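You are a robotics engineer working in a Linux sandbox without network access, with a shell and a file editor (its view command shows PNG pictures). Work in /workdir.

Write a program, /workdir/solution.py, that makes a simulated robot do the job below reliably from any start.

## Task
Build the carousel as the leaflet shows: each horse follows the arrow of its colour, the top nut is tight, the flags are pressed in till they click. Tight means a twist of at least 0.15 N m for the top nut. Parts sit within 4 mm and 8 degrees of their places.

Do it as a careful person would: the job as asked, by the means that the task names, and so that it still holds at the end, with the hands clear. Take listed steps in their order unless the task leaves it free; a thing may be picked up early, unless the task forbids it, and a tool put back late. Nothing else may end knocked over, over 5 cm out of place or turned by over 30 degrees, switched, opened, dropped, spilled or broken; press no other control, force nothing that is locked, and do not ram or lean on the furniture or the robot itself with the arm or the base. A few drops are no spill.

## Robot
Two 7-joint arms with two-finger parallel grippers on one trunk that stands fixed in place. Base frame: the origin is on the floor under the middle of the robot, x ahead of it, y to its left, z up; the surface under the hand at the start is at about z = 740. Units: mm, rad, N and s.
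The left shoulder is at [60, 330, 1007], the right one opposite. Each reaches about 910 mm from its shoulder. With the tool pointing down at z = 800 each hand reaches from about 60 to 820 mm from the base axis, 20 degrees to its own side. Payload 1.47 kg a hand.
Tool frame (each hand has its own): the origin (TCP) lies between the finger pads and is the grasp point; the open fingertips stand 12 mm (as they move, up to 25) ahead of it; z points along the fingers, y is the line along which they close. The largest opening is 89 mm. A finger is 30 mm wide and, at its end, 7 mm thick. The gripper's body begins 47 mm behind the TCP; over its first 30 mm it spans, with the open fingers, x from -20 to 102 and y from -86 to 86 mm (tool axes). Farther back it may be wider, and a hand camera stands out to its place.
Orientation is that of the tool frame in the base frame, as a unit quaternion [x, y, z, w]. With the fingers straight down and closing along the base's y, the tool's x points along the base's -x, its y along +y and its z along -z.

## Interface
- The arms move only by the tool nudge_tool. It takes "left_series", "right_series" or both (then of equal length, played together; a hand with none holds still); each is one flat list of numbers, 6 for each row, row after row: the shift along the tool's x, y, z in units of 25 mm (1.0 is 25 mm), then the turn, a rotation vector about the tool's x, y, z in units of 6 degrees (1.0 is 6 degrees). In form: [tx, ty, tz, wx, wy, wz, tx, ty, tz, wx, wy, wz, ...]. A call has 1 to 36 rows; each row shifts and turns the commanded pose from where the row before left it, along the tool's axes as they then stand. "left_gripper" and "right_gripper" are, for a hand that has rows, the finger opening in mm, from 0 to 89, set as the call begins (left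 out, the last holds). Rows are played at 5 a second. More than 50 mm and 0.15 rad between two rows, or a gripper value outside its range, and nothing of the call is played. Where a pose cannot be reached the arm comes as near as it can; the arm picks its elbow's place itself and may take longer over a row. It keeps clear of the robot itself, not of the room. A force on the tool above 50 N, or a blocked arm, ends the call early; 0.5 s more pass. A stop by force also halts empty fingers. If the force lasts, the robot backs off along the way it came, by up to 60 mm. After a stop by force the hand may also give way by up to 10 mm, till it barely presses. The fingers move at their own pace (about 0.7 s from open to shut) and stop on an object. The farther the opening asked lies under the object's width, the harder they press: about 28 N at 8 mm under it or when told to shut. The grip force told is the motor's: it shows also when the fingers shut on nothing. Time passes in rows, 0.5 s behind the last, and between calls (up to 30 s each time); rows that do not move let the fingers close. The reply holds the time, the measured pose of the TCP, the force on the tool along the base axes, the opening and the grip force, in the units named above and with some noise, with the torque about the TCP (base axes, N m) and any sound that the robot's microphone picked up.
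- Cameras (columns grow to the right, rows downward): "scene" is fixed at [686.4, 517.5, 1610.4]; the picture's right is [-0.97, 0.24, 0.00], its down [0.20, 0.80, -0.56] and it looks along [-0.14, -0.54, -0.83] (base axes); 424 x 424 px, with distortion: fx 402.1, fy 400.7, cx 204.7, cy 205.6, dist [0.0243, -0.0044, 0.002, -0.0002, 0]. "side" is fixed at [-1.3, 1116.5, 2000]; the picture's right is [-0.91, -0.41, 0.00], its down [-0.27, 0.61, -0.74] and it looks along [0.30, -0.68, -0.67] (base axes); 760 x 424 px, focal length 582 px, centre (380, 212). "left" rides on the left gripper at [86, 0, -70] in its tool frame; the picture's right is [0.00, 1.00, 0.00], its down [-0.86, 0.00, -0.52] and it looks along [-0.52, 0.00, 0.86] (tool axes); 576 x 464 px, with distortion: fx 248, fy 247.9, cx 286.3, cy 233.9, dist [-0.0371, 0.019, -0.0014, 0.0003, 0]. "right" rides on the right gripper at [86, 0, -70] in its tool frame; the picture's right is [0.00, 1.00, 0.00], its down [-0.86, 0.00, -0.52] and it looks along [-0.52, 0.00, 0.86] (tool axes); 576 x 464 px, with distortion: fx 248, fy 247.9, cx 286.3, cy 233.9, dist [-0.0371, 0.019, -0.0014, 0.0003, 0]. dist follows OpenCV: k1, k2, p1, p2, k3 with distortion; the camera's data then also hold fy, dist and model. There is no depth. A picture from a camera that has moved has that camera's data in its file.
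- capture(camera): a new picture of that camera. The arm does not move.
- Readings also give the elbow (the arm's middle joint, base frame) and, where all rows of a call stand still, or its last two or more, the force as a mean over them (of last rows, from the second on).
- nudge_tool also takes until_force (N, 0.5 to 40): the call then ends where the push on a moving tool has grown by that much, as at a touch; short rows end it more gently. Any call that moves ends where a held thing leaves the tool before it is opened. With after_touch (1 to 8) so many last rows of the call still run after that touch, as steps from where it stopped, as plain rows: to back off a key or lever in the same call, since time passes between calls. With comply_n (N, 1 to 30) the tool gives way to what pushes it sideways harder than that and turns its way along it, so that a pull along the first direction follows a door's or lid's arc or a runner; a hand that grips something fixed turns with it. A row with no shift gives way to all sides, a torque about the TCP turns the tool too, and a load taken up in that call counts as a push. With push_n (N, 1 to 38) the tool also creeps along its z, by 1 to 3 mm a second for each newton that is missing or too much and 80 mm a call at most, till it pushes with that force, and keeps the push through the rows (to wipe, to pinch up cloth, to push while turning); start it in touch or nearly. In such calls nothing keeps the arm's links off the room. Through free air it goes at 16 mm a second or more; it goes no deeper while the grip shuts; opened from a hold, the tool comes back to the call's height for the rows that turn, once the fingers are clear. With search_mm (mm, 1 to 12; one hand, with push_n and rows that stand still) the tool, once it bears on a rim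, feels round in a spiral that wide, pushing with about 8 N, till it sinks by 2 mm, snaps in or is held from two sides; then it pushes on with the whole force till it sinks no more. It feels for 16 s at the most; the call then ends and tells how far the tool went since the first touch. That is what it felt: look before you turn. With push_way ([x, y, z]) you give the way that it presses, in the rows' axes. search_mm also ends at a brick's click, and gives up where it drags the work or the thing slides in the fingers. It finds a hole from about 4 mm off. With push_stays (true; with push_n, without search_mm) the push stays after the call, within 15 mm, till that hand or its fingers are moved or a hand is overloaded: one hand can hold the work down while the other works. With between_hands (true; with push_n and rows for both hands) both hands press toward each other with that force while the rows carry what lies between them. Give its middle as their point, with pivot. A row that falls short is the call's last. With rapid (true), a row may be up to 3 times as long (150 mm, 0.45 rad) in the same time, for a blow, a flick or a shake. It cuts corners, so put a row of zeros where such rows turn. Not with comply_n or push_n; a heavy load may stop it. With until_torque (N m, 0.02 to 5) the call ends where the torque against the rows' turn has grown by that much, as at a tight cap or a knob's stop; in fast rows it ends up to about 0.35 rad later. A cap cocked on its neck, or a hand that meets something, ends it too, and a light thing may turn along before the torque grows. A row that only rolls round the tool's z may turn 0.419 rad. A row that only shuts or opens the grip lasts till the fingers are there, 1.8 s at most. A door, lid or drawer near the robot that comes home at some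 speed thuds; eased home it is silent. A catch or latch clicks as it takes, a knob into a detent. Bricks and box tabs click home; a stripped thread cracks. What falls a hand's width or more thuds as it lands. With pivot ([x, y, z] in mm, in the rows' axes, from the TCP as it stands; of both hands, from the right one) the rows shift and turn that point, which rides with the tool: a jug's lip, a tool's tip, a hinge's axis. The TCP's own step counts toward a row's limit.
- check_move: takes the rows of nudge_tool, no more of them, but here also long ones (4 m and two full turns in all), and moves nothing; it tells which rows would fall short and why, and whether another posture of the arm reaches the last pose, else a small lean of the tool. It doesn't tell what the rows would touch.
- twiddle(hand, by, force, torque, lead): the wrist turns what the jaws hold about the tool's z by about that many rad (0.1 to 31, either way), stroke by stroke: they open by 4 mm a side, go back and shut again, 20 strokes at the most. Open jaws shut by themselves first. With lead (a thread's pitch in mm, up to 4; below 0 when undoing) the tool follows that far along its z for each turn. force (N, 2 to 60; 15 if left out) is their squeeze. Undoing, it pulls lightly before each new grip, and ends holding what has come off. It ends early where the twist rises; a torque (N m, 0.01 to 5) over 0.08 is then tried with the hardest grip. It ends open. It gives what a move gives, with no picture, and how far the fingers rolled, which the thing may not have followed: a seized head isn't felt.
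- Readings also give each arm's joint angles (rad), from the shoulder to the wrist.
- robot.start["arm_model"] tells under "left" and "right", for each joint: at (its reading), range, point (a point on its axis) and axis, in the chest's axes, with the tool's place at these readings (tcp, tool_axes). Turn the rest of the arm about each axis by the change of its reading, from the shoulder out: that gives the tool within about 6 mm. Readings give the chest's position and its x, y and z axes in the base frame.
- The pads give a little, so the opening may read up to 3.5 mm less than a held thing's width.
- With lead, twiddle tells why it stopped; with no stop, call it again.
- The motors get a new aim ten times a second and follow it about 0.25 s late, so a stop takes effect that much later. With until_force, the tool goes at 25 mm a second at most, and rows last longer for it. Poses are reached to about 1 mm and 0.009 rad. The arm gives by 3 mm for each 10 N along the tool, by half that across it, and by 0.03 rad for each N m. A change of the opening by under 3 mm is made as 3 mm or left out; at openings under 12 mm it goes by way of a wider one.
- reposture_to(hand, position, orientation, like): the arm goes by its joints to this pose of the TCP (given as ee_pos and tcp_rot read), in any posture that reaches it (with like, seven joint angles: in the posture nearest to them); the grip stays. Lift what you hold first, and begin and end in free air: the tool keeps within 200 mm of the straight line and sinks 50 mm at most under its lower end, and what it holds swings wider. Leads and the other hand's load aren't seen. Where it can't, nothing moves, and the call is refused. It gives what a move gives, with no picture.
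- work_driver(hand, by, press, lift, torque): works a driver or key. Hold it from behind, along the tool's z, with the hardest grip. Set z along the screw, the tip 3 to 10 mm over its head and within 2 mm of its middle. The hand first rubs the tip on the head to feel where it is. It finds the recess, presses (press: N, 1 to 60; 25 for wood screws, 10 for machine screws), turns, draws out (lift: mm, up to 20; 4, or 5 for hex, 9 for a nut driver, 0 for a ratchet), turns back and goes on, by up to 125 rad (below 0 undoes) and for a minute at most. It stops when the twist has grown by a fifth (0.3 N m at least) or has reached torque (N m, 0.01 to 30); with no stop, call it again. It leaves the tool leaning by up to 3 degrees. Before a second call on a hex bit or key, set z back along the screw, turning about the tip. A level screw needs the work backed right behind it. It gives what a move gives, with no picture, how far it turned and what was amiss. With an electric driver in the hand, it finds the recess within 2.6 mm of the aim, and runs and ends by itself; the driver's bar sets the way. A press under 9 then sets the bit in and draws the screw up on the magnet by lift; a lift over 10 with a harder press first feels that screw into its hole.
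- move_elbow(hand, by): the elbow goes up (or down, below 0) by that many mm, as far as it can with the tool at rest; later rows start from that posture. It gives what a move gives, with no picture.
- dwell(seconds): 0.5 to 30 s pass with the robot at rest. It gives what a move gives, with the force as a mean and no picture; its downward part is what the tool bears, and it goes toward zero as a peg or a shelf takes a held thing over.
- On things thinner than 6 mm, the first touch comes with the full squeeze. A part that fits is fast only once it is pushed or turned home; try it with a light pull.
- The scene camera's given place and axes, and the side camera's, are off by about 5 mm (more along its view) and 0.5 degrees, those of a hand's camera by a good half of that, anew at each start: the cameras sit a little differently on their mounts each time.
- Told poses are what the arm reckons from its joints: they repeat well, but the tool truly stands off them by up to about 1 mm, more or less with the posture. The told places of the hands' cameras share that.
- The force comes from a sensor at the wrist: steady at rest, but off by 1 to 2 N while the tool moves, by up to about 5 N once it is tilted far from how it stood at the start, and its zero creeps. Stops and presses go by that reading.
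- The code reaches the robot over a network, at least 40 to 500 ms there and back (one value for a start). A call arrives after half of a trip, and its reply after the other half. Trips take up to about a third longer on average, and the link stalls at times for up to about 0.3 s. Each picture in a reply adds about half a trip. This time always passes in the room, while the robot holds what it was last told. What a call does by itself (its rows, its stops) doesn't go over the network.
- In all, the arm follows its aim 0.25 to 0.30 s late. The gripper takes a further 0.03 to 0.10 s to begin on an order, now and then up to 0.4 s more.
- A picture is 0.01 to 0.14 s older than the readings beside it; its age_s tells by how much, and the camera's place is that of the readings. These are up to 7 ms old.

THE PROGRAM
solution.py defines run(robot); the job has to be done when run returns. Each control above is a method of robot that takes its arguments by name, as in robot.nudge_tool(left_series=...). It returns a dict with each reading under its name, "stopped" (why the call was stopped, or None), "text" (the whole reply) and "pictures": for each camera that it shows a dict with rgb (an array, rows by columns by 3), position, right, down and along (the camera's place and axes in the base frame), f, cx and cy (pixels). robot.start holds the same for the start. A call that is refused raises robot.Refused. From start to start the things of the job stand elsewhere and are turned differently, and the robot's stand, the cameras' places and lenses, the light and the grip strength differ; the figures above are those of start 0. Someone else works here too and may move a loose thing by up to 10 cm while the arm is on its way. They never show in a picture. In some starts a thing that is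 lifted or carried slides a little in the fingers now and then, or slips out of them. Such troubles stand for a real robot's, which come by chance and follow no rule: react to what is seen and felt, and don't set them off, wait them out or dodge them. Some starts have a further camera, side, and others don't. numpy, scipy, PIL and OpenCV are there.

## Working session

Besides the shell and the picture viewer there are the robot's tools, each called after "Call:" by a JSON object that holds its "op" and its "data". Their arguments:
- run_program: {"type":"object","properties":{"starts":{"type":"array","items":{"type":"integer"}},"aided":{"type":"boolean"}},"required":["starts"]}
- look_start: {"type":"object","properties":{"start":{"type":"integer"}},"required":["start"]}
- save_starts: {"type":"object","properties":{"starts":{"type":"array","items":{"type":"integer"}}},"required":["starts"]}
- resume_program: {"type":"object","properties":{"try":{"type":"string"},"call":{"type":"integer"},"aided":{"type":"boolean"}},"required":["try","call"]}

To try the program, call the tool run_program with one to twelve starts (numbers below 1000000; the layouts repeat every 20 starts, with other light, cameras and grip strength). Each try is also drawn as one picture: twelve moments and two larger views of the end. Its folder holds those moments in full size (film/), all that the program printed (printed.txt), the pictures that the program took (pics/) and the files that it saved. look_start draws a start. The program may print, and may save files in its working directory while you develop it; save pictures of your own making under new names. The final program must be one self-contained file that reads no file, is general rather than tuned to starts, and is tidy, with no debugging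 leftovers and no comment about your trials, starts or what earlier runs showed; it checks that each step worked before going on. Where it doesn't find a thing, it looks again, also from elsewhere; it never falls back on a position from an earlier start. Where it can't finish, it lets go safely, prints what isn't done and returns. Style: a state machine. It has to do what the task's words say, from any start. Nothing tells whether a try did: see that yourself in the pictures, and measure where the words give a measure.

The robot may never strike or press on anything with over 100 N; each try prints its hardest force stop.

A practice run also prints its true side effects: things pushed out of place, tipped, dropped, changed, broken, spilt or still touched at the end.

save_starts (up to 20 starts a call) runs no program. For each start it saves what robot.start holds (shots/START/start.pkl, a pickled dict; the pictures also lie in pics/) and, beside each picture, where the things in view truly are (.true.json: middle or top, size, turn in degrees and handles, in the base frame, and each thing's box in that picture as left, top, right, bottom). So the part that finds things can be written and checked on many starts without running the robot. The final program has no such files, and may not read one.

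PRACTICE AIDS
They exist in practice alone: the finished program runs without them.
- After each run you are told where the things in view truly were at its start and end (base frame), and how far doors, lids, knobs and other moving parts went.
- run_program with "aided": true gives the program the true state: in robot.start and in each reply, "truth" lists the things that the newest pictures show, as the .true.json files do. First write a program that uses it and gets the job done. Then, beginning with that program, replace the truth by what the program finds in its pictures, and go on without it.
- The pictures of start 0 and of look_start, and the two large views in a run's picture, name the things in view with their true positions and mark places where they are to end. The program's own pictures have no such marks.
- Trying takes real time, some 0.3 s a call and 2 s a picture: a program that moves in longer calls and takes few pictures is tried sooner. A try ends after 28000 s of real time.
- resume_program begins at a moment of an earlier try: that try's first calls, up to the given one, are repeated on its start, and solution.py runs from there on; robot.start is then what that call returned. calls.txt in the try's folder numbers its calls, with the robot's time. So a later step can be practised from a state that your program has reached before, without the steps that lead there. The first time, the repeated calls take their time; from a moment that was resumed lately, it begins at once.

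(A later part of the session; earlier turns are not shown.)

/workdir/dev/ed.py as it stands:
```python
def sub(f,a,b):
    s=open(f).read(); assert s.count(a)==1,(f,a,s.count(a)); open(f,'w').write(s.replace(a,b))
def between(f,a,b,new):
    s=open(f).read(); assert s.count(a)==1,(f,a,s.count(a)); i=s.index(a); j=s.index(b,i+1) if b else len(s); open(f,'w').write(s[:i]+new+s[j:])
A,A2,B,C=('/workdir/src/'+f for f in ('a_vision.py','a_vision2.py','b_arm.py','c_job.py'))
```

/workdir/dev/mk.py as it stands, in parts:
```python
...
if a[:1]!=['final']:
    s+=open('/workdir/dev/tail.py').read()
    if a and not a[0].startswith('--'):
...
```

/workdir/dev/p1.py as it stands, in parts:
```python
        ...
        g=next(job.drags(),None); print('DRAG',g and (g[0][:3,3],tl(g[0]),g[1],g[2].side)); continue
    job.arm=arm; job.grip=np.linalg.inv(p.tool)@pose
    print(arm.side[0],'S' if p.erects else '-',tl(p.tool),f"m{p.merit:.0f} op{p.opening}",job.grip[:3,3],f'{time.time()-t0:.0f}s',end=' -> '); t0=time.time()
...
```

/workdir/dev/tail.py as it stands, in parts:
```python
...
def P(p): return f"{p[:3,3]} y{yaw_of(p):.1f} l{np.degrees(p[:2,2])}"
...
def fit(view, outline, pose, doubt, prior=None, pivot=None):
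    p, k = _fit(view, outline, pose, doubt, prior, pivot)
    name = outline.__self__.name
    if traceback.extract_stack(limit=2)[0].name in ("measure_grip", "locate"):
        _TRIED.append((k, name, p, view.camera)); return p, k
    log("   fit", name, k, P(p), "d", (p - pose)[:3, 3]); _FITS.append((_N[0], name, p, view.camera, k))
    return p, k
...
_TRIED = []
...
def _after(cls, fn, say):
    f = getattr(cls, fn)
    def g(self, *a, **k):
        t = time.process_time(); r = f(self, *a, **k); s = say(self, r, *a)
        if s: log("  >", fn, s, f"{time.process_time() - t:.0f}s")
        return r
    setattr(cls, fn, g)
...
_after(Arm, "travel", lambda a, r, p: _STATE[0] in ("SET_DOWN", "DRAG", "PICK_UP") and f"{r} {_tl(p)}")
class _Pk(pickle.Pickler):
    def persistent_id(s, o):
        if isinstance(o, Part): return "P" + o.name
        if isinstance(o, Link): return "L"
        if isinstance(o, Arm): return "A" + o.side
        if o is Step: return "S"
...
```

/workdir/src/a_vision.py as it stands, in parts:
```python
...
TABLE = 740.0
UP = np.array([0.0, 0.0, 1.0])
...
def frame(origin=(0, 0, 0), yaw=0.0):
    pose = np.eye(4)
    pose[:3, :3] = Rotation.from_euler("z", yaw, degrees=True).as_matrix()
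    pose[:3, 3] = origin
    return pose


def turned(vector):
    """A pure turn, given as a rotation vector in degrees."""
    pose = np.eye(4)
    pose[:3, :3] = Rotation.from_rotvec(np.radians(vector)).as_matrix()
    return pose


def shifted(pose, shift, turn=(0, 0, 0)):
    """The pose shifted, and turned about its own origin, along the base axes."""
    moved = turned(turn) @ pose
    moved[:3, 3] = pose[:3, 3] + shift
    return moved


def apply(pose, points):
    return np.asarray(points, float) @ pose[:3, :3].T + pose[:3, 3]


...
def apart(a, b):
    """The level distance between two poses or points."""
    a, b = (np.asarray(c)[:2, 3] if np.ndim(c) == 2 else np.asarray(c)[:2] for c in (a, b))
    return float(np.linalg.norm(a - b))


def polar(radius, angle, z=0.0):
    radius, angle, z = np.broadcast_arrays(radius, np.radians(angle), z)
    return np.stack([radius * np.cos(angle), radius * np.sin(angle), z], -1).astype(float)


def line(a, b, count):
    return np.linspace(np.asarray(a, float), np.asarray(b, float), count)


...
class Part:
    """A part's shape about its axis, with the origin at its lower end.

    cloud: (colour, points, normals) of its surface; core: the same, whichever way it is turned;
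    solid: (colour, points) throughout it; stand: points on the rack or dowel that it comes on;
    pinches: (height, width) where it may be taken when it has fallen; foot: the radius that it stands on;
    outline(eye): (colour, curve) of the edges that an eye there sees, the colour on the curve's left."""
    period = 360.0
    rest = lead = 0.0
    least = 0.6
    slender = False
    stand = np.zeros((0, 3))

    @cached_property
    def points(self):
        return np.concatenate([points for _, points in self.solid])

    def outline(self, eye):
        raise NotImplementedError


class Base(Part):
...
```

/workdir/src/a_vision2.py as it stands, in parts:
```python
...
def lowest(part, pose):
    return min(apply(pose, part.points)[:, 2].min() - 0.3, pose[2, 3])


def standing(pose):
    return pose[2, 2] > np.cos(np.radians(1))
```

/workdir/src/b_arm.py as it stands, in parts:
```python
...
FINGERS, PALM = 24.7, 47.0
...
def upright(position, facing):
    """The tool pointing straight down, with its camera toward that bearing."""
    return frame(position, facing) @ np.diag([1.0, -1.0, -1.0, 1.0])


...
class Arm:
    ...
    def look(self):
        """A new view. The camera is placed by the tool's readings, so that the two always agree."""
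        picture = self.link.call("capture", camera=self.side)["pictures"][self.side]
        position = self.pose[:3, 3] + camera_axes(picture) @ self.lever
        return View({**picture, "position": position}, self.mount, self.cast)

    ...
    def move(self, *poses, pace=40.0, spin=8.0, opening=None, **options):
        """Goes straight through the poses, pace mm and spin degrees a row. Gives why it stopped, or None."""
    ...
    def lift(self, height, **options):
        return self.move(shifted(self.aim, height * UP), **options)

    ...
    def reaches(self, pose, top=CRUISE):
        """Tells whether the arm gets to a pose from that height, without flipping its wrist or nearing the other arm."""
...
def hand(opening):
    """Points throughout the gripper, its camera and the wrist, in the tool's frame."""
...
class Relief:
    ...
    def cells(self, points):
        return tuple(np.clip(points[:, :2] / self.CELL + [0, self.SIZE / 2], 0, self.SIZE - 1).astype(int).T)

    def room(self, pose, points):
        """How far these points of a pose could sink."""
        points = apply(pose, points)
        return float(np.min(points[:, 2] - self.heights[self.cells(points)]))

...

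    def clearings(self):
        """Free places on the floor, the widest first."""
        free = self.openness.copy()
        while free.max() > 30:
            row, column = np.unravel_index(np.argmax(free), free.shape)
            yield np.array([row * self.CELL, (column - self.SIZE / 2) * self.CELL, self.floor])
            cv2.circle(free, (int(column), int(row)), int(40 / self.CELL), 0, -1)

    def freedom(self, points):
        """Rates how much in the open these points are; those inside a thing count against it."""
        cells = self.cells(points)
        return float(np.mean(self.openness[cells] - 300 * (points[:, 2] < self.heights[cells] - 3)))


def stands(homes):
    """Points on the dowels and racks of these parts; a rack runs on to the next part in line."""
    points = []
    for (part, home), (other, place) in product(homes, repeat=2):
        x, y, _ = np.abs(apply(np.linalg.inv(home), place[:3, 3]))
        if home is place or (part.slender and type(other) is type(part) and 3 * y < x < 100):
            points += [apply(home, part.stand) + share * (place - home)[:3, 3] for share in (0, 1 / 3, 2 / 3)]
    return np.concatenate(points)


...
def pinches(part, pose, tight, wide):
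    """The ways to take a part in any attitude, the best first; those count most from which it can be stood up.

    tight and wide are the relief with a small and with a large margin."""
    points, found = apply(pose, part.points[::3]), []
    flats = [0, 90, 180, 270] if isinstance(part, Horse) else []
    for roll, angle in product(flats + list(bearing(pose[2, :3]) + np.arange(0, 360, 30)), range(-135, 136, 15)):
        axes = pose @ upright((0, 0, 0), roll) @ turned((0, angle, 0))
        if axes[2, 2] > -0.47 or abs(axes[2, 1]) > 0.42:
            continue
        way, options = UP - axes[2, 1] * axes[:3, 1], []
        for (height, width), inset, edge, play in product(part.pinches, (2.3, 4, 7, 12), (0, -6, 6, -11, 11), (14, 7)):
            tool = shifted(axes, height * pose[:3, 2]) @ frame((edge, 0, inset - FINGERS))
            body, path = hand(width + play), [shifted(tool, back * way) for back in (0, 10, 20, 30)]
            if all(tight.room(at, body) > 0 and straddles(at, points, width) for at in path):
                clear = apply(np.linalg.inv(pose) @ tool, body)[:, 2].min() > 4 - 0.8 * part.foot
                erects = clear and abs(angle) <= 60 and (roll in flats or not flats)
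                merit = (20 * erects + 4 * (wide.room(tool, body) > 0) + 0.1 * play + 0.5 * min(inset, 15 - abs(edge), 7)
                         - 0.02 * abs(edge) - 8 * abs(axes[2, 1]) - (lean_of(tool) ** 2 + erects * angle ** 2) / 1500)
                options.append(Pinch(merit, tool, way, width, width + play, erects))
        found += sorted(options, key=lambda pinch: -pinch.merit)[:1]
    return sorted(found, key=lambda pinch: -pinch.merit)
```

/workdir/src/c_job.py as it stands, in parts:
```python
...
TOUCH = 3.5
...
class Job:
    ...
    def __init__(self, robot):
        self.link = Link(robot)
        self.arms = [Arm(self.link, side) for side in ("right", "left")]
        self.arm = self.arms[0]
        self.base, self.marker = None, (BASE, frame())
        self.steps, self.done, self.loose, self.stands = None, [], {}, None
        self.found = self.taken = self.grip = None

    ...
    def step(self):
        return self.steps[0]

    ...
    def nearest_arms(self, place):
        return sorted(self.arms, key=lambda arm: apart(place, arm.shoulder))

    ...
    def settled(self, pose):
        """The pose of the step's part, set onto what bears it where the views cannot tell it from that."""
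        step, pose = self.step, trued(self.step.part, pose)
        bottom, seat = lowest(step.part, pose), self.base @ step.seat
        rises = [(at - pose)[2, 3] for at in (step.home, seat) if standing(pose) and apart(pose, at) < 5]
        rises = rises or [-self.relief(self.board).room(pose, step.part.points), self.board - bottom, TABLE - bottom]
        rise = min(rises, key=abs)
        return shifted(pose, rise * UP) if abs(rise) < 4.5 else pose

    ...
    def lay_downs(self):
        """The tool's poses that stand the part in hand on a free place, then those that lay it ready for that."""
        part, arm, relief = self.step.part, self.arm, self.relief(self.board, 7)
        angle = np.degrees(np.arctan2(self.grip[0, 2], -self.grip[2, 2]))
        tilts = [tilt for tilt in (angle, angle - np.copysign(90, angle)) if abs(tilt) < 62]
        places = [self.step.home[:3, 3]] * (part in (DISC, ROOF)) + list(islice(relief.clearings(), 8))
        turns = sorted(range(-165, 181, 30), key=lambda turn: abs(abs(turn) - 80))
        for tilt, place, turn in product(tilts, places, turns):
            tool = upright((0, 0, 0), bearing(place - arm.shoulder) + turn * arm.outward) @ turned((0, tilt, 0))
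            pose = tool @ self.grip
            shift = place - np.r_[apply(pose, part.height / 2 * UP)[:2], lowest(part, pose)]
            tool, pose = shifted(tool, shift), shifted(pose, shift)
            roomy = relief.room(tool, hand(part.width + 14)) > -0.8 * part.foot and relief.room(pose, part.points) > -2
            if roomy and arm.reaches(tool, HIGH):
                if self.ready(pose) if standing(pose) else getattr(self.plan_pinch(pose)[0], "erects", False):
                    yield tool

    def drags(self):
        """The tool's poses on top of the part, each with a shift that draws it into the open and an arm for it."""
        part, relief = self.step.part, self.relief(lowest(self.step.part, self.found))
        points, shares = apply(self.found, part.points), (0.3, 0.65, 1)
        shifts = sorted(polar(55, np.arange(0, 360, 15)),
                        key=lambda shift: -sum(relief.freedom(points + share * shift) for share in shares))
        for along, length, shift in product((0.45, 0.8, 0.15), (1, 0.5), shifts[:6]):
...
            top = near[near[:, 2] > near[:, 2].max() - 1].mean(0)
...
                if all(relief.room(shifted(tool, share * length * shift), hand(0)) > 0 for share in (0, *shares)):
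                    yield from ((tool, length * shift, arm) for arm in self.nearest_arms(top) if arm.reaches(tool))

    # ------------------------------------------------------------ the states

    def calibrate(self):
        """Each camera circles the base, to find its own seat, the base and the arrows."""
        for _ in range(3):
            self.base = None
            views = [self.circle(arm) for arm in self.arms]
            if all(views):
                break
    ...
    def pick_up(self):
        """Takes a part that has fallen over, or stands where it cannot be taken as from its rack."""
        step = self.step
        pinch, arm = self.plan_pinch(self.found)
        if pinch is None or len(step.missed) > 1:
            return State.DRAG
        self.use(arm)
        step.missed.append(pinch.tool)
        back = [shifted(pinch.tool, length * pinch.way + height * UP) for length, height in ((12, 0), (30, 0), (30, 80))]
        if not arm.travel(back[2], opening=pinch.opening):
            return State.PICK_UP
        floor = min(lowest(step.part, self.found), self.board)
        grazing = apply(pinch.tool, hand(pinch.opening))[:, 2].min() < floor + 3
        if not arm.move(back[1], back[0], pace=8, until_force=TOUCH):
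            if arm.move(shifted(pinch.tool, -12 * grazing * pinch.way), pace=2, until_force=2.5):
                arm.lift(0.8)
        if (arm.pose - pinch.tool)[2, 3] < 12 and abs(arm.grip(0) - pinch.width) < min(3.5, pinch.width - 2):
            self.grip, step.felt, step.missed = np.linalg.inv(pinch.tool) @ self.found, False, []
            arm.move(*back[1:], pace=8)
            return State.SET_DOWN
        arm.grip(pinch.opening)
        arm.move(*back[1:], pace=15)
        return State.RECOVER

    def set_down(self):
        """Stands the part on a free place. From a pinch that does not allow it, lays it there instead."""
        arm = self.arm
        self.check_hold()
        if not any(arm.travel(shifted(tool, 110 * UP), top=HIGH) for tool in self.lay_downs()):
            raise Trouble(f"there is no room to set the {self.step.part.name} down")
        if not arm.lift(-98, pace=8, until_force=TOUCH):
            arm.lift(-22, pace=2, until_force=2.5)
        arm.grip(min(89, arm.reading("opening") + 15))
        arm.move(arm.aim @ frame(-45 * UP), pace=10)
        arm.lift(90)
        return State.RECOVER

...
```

View /workdir/v/a.png

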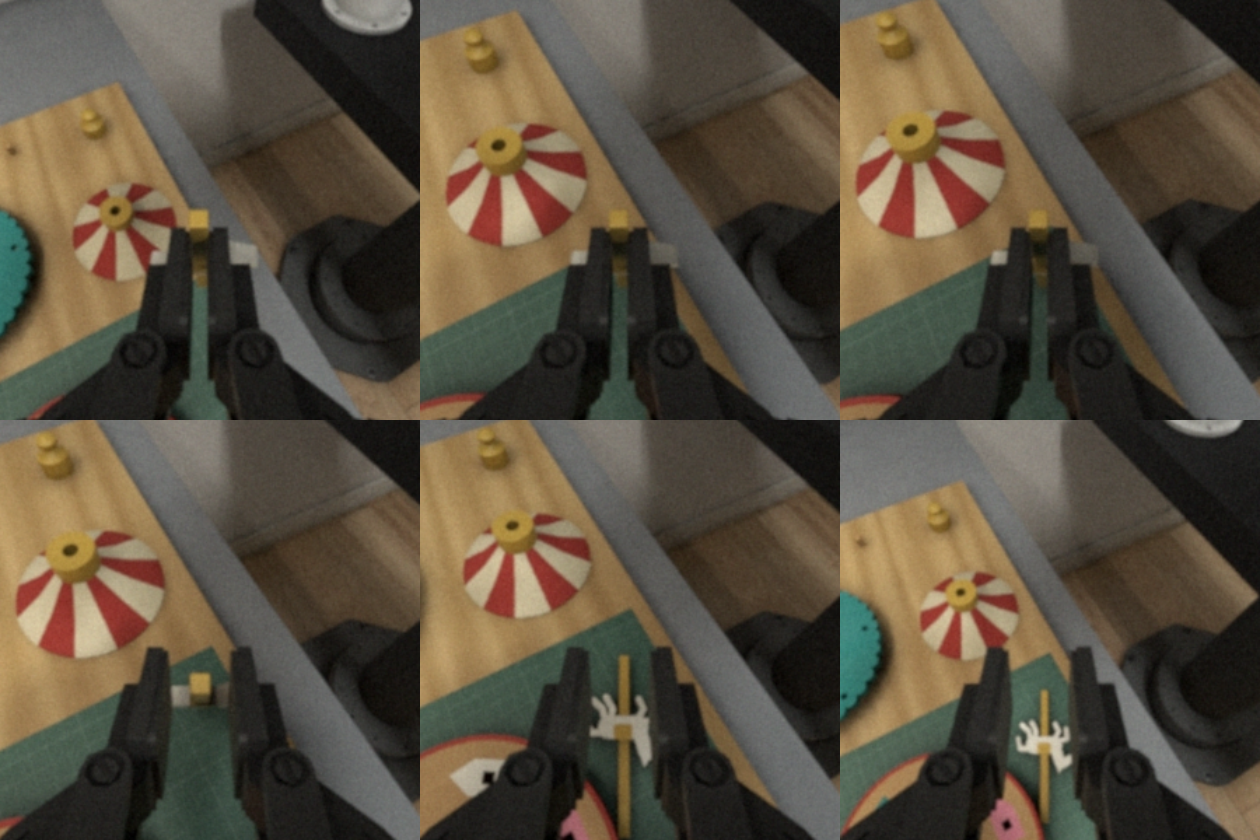

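```bash
cd /workdir && python3 - <<'E'
exec(open('/workdir/dev/ed.py').read())
between(B,"    @cached_property\n    def openness","    def clearings",'''    @cached_property
    def openness(self):
        """For each cell amid the things: how far it lies from them and from their outer bounds."""
        taken = (self.heights > self.floor + 2).astype(np.uint8)
        amid = cv2.fillConvexPoly(np.zeros_like(taken), cv2.convexHull(cv2.findNonZero(taken)), 1)
        return cv2.distanceTransform(amid - taken, cv2.DIST_L2, 5) * self.CELL

''')
between(B,"    def freedom(self, points):","def stands(",'''    def gain(self, points, shift):
        """Rates a shift of these points: by how much in the open they end, and how many run into a thing."""
        path = (points + step for step in line(0 * shift, shift, int(np.linalg.norm(shift) / 10) + 1)[1:])
        blocked = max(np.mean(moved[:, 2] < self.heights[self.cells(moved)] - 3) for moved in path)
        return self.openness[self.cells(points + shift)].mean() - 200 * blocked - 0.03 * np.linalg.norm(shift)


''')
sub(B,"erects = clear and abs(angle) <= 60 and (roll in flats or not flats)","erects = clear and abs(angle) <= 60 and (not flats or (roll in flats and angle <= 0))")
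between(C,"    def drags(self):","    # ------------------------------------------------------------ the states",'''    def straighten(self):
        """Measures how a horse leans in the pinch, and turns the hand till it is upright."""
        view, pinch = self.arm.look(), self.arm.pose @ frame((0, 0, FINGERS - 4))
        guesses = [pinch @ turned((0, swing, 0)) @ np.linalg.inv(pinch) @ self.held @ frame(slide * UP)
                   for swing, slide in product((0, -3, 3), (0, -3, 3))]
        fits = [fit(view, self.step.part.outline, guess, (1, 1, 3, 3, 3, 2), pivot=pinch[:3, 3]) for guess in guesses]
        pose, agreeing = max(fits, key=lambda result: result[1])
        if agreeing > 25:
            lean = np.degrees(np.cross(pose[:3, 2], UP) @ pinch[:3, 1])
            self.arm.move(self.arm.aim @ turned((0, lean, 0)))

    def drags(self):
        """The tool's poses on top of the part, each with a shift that draws it into the open and an arm for it."""
        part, relief = self.step.part, self.relief(lowest(self.step.part, self.found))
        points = apply(self.found, part.points)
        shifts = [polar(length, heading) for length, heading in product((30, 60, 110, 170), range(0, 360, 10))]
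        shifts.sort(key=lambda shift: -relief.gain(points, shift))
        for shift, along in product(shifts[:30], (0.45, 0.8, 0.15)):
            near = points[np.hypot(*(points - apply(self.found, along * part.height * UP)).T[:2]) < 6]
            top = near[near[:, 2] > near[:, 2].max() - 1].mean(0)
            path = line(0 * shift, shift, int(np.linalg.norm(shift) / 10) + 1)
            for tilt, facing in product((0, 25, -25, 45), range(0, 360, 30)):
                tool = upright(top, facing) @ turned((0, tilt, 0)) @ frame((13 * np.sign(tilt), 0, -FINGERS))
                if all(relief.room(shifted(tool, step), hand(0)) > 0 for step in path):
                    for arm in self.nearest_arms(top):
                        if arm.reaches(tool) and arm.reaches(shifted(tool, shift)):
                            yield tool, shift, arm

''')
sub(C,"        tilts = [tilt for tilt in (angle, angle - np.copysign(90, angle)) if abs(tilt) < 62]\n","        tilts = [tilt for tilt in (angle, angle - np.copysign(90, angle))[::1 if self.erects else -1] if abs(tilt) < 62]\n")
sub(C,'''"""The tool's poses that stand the part in hand on a free place, then those that lay it ready for that."""''','''"""The tool's poses that stand the part in hand on a free place, and those that lay it ready for that."""''')
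sub(C,"self.found = self.taken = self.grip = None","self.found = self.taken = self.grip = self.erects = None")
sub(C,"            self.grip, step.felt, step.missed = np.linalg.inv(pinch.tool) @ self.found, False, []\n","            self.grip, self.erects = np.linalg.inv(pinch.tool) @ self.found, pinch.erects\n            step.felt, step.missed = False, []\n")
sub(C,'''        if not arm.lift(-98, pace=8, until_force=TOUCH):
            arm.lift(-22, pace=2, until_force=2.5)
''','''        if not arm.lift(-98, pace=8, until_force=TOUCH):
            if self.erects and isinstance(self.step.part, Horse):
                self.straighten()
            arm.lift(-22, pace=2, until_force=2.5)
''')
sub(C,"        return shifted(pose, rise * UP) if abs(rise) < 4.5 else pose","        return shifted(pose, rise * UP) if abs(rise) < (12 if standing(pose) else 4.5) else pose")
sub(C,"        rises = rises or [-self.relief(self.board).room(pose, step.part.points), self.board - bottom, TABLE - bottom]\n","        rises = rises or [-self.relief(self.board).room(pose, step.part.points), self.board - bottom, TABLE - bottom]\n")
T='/workdir/dev/tail.py'
sub(T,'in ("measure_grip", "locate"):\n        _TRIED','in ("measure_grip", "locate", "<listcomp>", "straighten"):\n        _TRIED')
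sub(T,'class _Pk(','''def _straight(j, r):
    k, _, p, cam = max(_TRIED[-9:], key=lambda t: t[0]); _FITS.append((_N[0] - 1, j.step.part.name, p, cam, k))
    t = [t for t in _TRUTH[-30:] if t["name"] == j.step.part.name and apart(t["centre"], p) < 15][-1:]
    return f"{[t[0] for t in _TRIED[-9:]]} {P(p)} true {t and (t[0]['centre'], t[0]['tilt'])}"
_after(Job, "straighten", _straight)
class _Pk(''')
s=open('/workdir/dev/p1.py').read()
s=s.replace("job.arm=arm;","job.arm=arm; job.erects=p.erects;")
open('/workdir/dev/p1.py','w').write(s)
E
timeout 560 python3 dev/p1.py o,l 1pi,1te,3pi,3te,4te,4fl,1fl,1to,2to
```

```text
1 teal  0.88 [589.4 125.2 756.2] ax90@-154 low750 l S tilt 45@-161 m23 op20 [51.2  0.  84.6] 3s -> [500. -66. 750.] ax0 tilt 45@-147 2s
1 pink  0.85 [549.7 155.4 757.5] ax90@-35 low750 DRAG (array([586.8, 126.9, 786.5]), 'tilt 0@-180', array([-60.,   0.,   0.]), 'left')
1 flag 0.76 [ 658.1 -110.8  755.5] ax90@109 low750 r - tilt 15@-71 m7 op26 [28.4  0.  16. ] 1s -> [ 542.8 -121.8  755.8] ax90 tilt 15@126 3s
1 top n 0.86 [ 564.2 -106.5  761.3] ax90@-12 low750 DRAG (array([ 576.9, -109. ,  796.7]), 'tilt 0@-180', array([-15., -26.,   0.]), 'right')
2 top n 0.78 [ 505.  -296.8  761.1] ax90@3 low750 r S tilt 30@3 m24 op39 [-10.4  -0.   26.7] 1s -> [ 556.  -218.   750.1] ax0 tilt 60@-92 4s
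3 teal  0.81 [634.9  46.3 772.8] ax90@-103 low764 DRAG (array([616.1, -41.6, 802.2]), 'tilt 45@-90', array([ -37.6, -103.4,    0. ]), 'right')
3 pink  0.60 [522.6 143.8 763.3] ax80@-52 low750 l - tilt 10@128 m9 op20 [88.  -0.  17.7] 2s -> [542.8 -38.2 772.8] ax90 tilt 0@-147 6s
4 teal  0.59 [530.7 190.2 786.6] ax110@104 low750 DRAG (array([520.9, 228.3, 817.3]), 'tilt 0@-180', array([  -0., -110.,    0.]), 'left')
4 flag 0.66 [569.8 -52.1 755.6] ax90@-127 low750 DRAG (array([548. , -79.4, 784.7]), 'tilt 25@-90', array([  -0., -110.,    0.]), 'right')
```

```bash
cd /workdir; ls; ls dev; wc -l src/*; cat dev/mk.py; cat dev/inject.py dev/x5.py dev/x6.py
```

```text
dev
pics
runs
shots
show.py
solution.py
src
start0
v
a_vision2_v3.py
a_vision_v2.py
a_vision_v3.py
b_arm_v1.py
b_arm_v2.py
b_arm_v3.py
c_job_v1.py
c_job_v2.py
c_job_v3.py
cal1.py
cal12.pkl
cal_r0.npy
col1.py
crop.py
d1.py
d2.py
d3.py
e1.py
e10.py
e11.py
e2.py
e3.py
e4.py
e5.py
e6.py
e7.py
e8.py
e9.py
ed.py
f1.py
f2.py
f3.py
geo.py
h1.py
ik_t.py
inject.py
lg.py
lib0.py
lib1.py
m1.py
m2.py
m3.py
mk.py
ov.py
p0.py
p1.py
p2.py
p3.py
poses.pkl
rect.py
rl.py
sl.py
sm.py
st12.py
t1.py
t2.py
t3.py
t4.py
t5.py
t6.py
t7.py
t8.py
tail.py
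tile.py
vt.py
x1.py
x2.py
x3.py
x4.py
x5.py
x6.py
x7.py
  600 src/a_vision.py
  142 src/a_vision2.py
  334 src/b_arm.py
  711 src/c_job.py
 1787 total
"""mk.py [final] | [run call] [--stop EXPR] [--extra file]"""
import sys,glob,pickle,base64
a=sys.argv[1:]; s=''.join(open(f).read() for f in sorted(glob.glob('/workdir/src/*.py')))
if a[:1]!=['final']:
    s+=open('/workdir/dev/tail.py').read()
    if a and not a[0].startswith('--'):
        r=a[0].split('_'); d=glob.glob(f'/workdir/runs/{int(r[0]):03d}_start{r[1] if r[1:] else "*"}')[0]; st=pickle.load(open(d+'/states.pkl','rb')); n=int(a[1])
        s+=f'RESUME = ({n}, "{base64.b64encode(st[max(k for k in st if k<=n)]).decode()}")\n'; print(d)
    if '--stop' in a: s+=f'STOP = lambda name, job: {a[a.index("--stop")+1]}\n'
    if '--extra' in a: s+=open(a[a.index('--extra')+1]).read()
open('/workdir/solution.py','w').write(s); compile(s,'s','exec'); print(len(s.split('\n')),'lines')

import random
def inject(job, wanted, seed=0):
    """Opens the fingers part-way through the first carry of the wanted steps."""
    rng = random.Random(seed + int(abs(job.link.robot.start["left_ee_pos"][0]) * 10))
    carry, move = Job.carry, Arm.move
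    def carry2(self):
        if self.step.tries["dropped"] or not wanted(self): return carry(self)
        self.step.tries["dropped"] = 1
        def move2(arm, *poses, **k):
            if len(poses) < 3: return move(arm, *poses, **k)
            Arm.move = move
            i = rng.randrange(1, len(poses) - 1)
            move(arm, *poses[:i], **k); log("   INJECT at", arm.pose[:3, 3])
            move(arm, *poses[i:i + 3], opening=self.step.part.width + 6, **k)
            arm.grip(0); raise Slipped
        Arm.move = move2
        try: return carry(self)
        finally: Arm.move = move
    Job.carry = carry2
def skipping(job):
    """On Trouble: let go, drop the step and go on."""
    for name in ("pick_up", "set_down", "drag", "recover", "survey", "grasp", "carry", "insert"):
        def g(self, f=getattr(Job, name)):
            try: return f(self)
            except Trouble as t:
                log("  > TROUBLE", t); print("TROUBLE", t); self.let_go(); self.grip = None; self.steps.pop(0); return State.NEXT
        setattr(Job, name, g)

import random
def inject(job, wanted, seed=0):
    """Opens the fingers part-way through the first carry of the wanted steps."""
    rng = random.Random(seed + int(abs(job.link.robot.start["left_ee_pos"][0]) * 10))
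    carry, move = Job.carry, Arm.move
    def carry2(self):
        if self.step.tries["dropped"] or not wanted(self): return carry(self)
        self.step.tries["dropped"] = 1
        def move2(arm, *poses, **k):
            if len(poses) < 3: return move(arm, *poses, **k)
            Arm.move = move
            i = rng.randrange(1, len(poses) - 1)
            move(arm, *poses[:i], **k); log("   INJECT at", arm.pose[:3, 3])
            move(arm, *poses[i:i + 3], opening=self.step.part.width + 6, **k)
            arm.grip(0); raise Slipped
        Arm.move = move2
        try: return carry(self)
        finally: Arm.move = move
    Job.carry = carry2
def skipping(job):
    """On Trouble: let go, drop the step and go on."""
    for name in ("pick_up", "set_down", "drag", "recover", "survey", "grasp", "carry", "insert"):
        def g(self, f=getattr(Job, name)):
            try: return f(self)
            except Trouble as t:
                log("  > TROUBLE", t); print("TROUBLE", t); self.let_go(); self.grip = None; self.steps.pop(0); return State.NEXT
        setattr(Job, name, g)
def PATCH(job):
    inject(job, lambda j: True); skipping(job)
```

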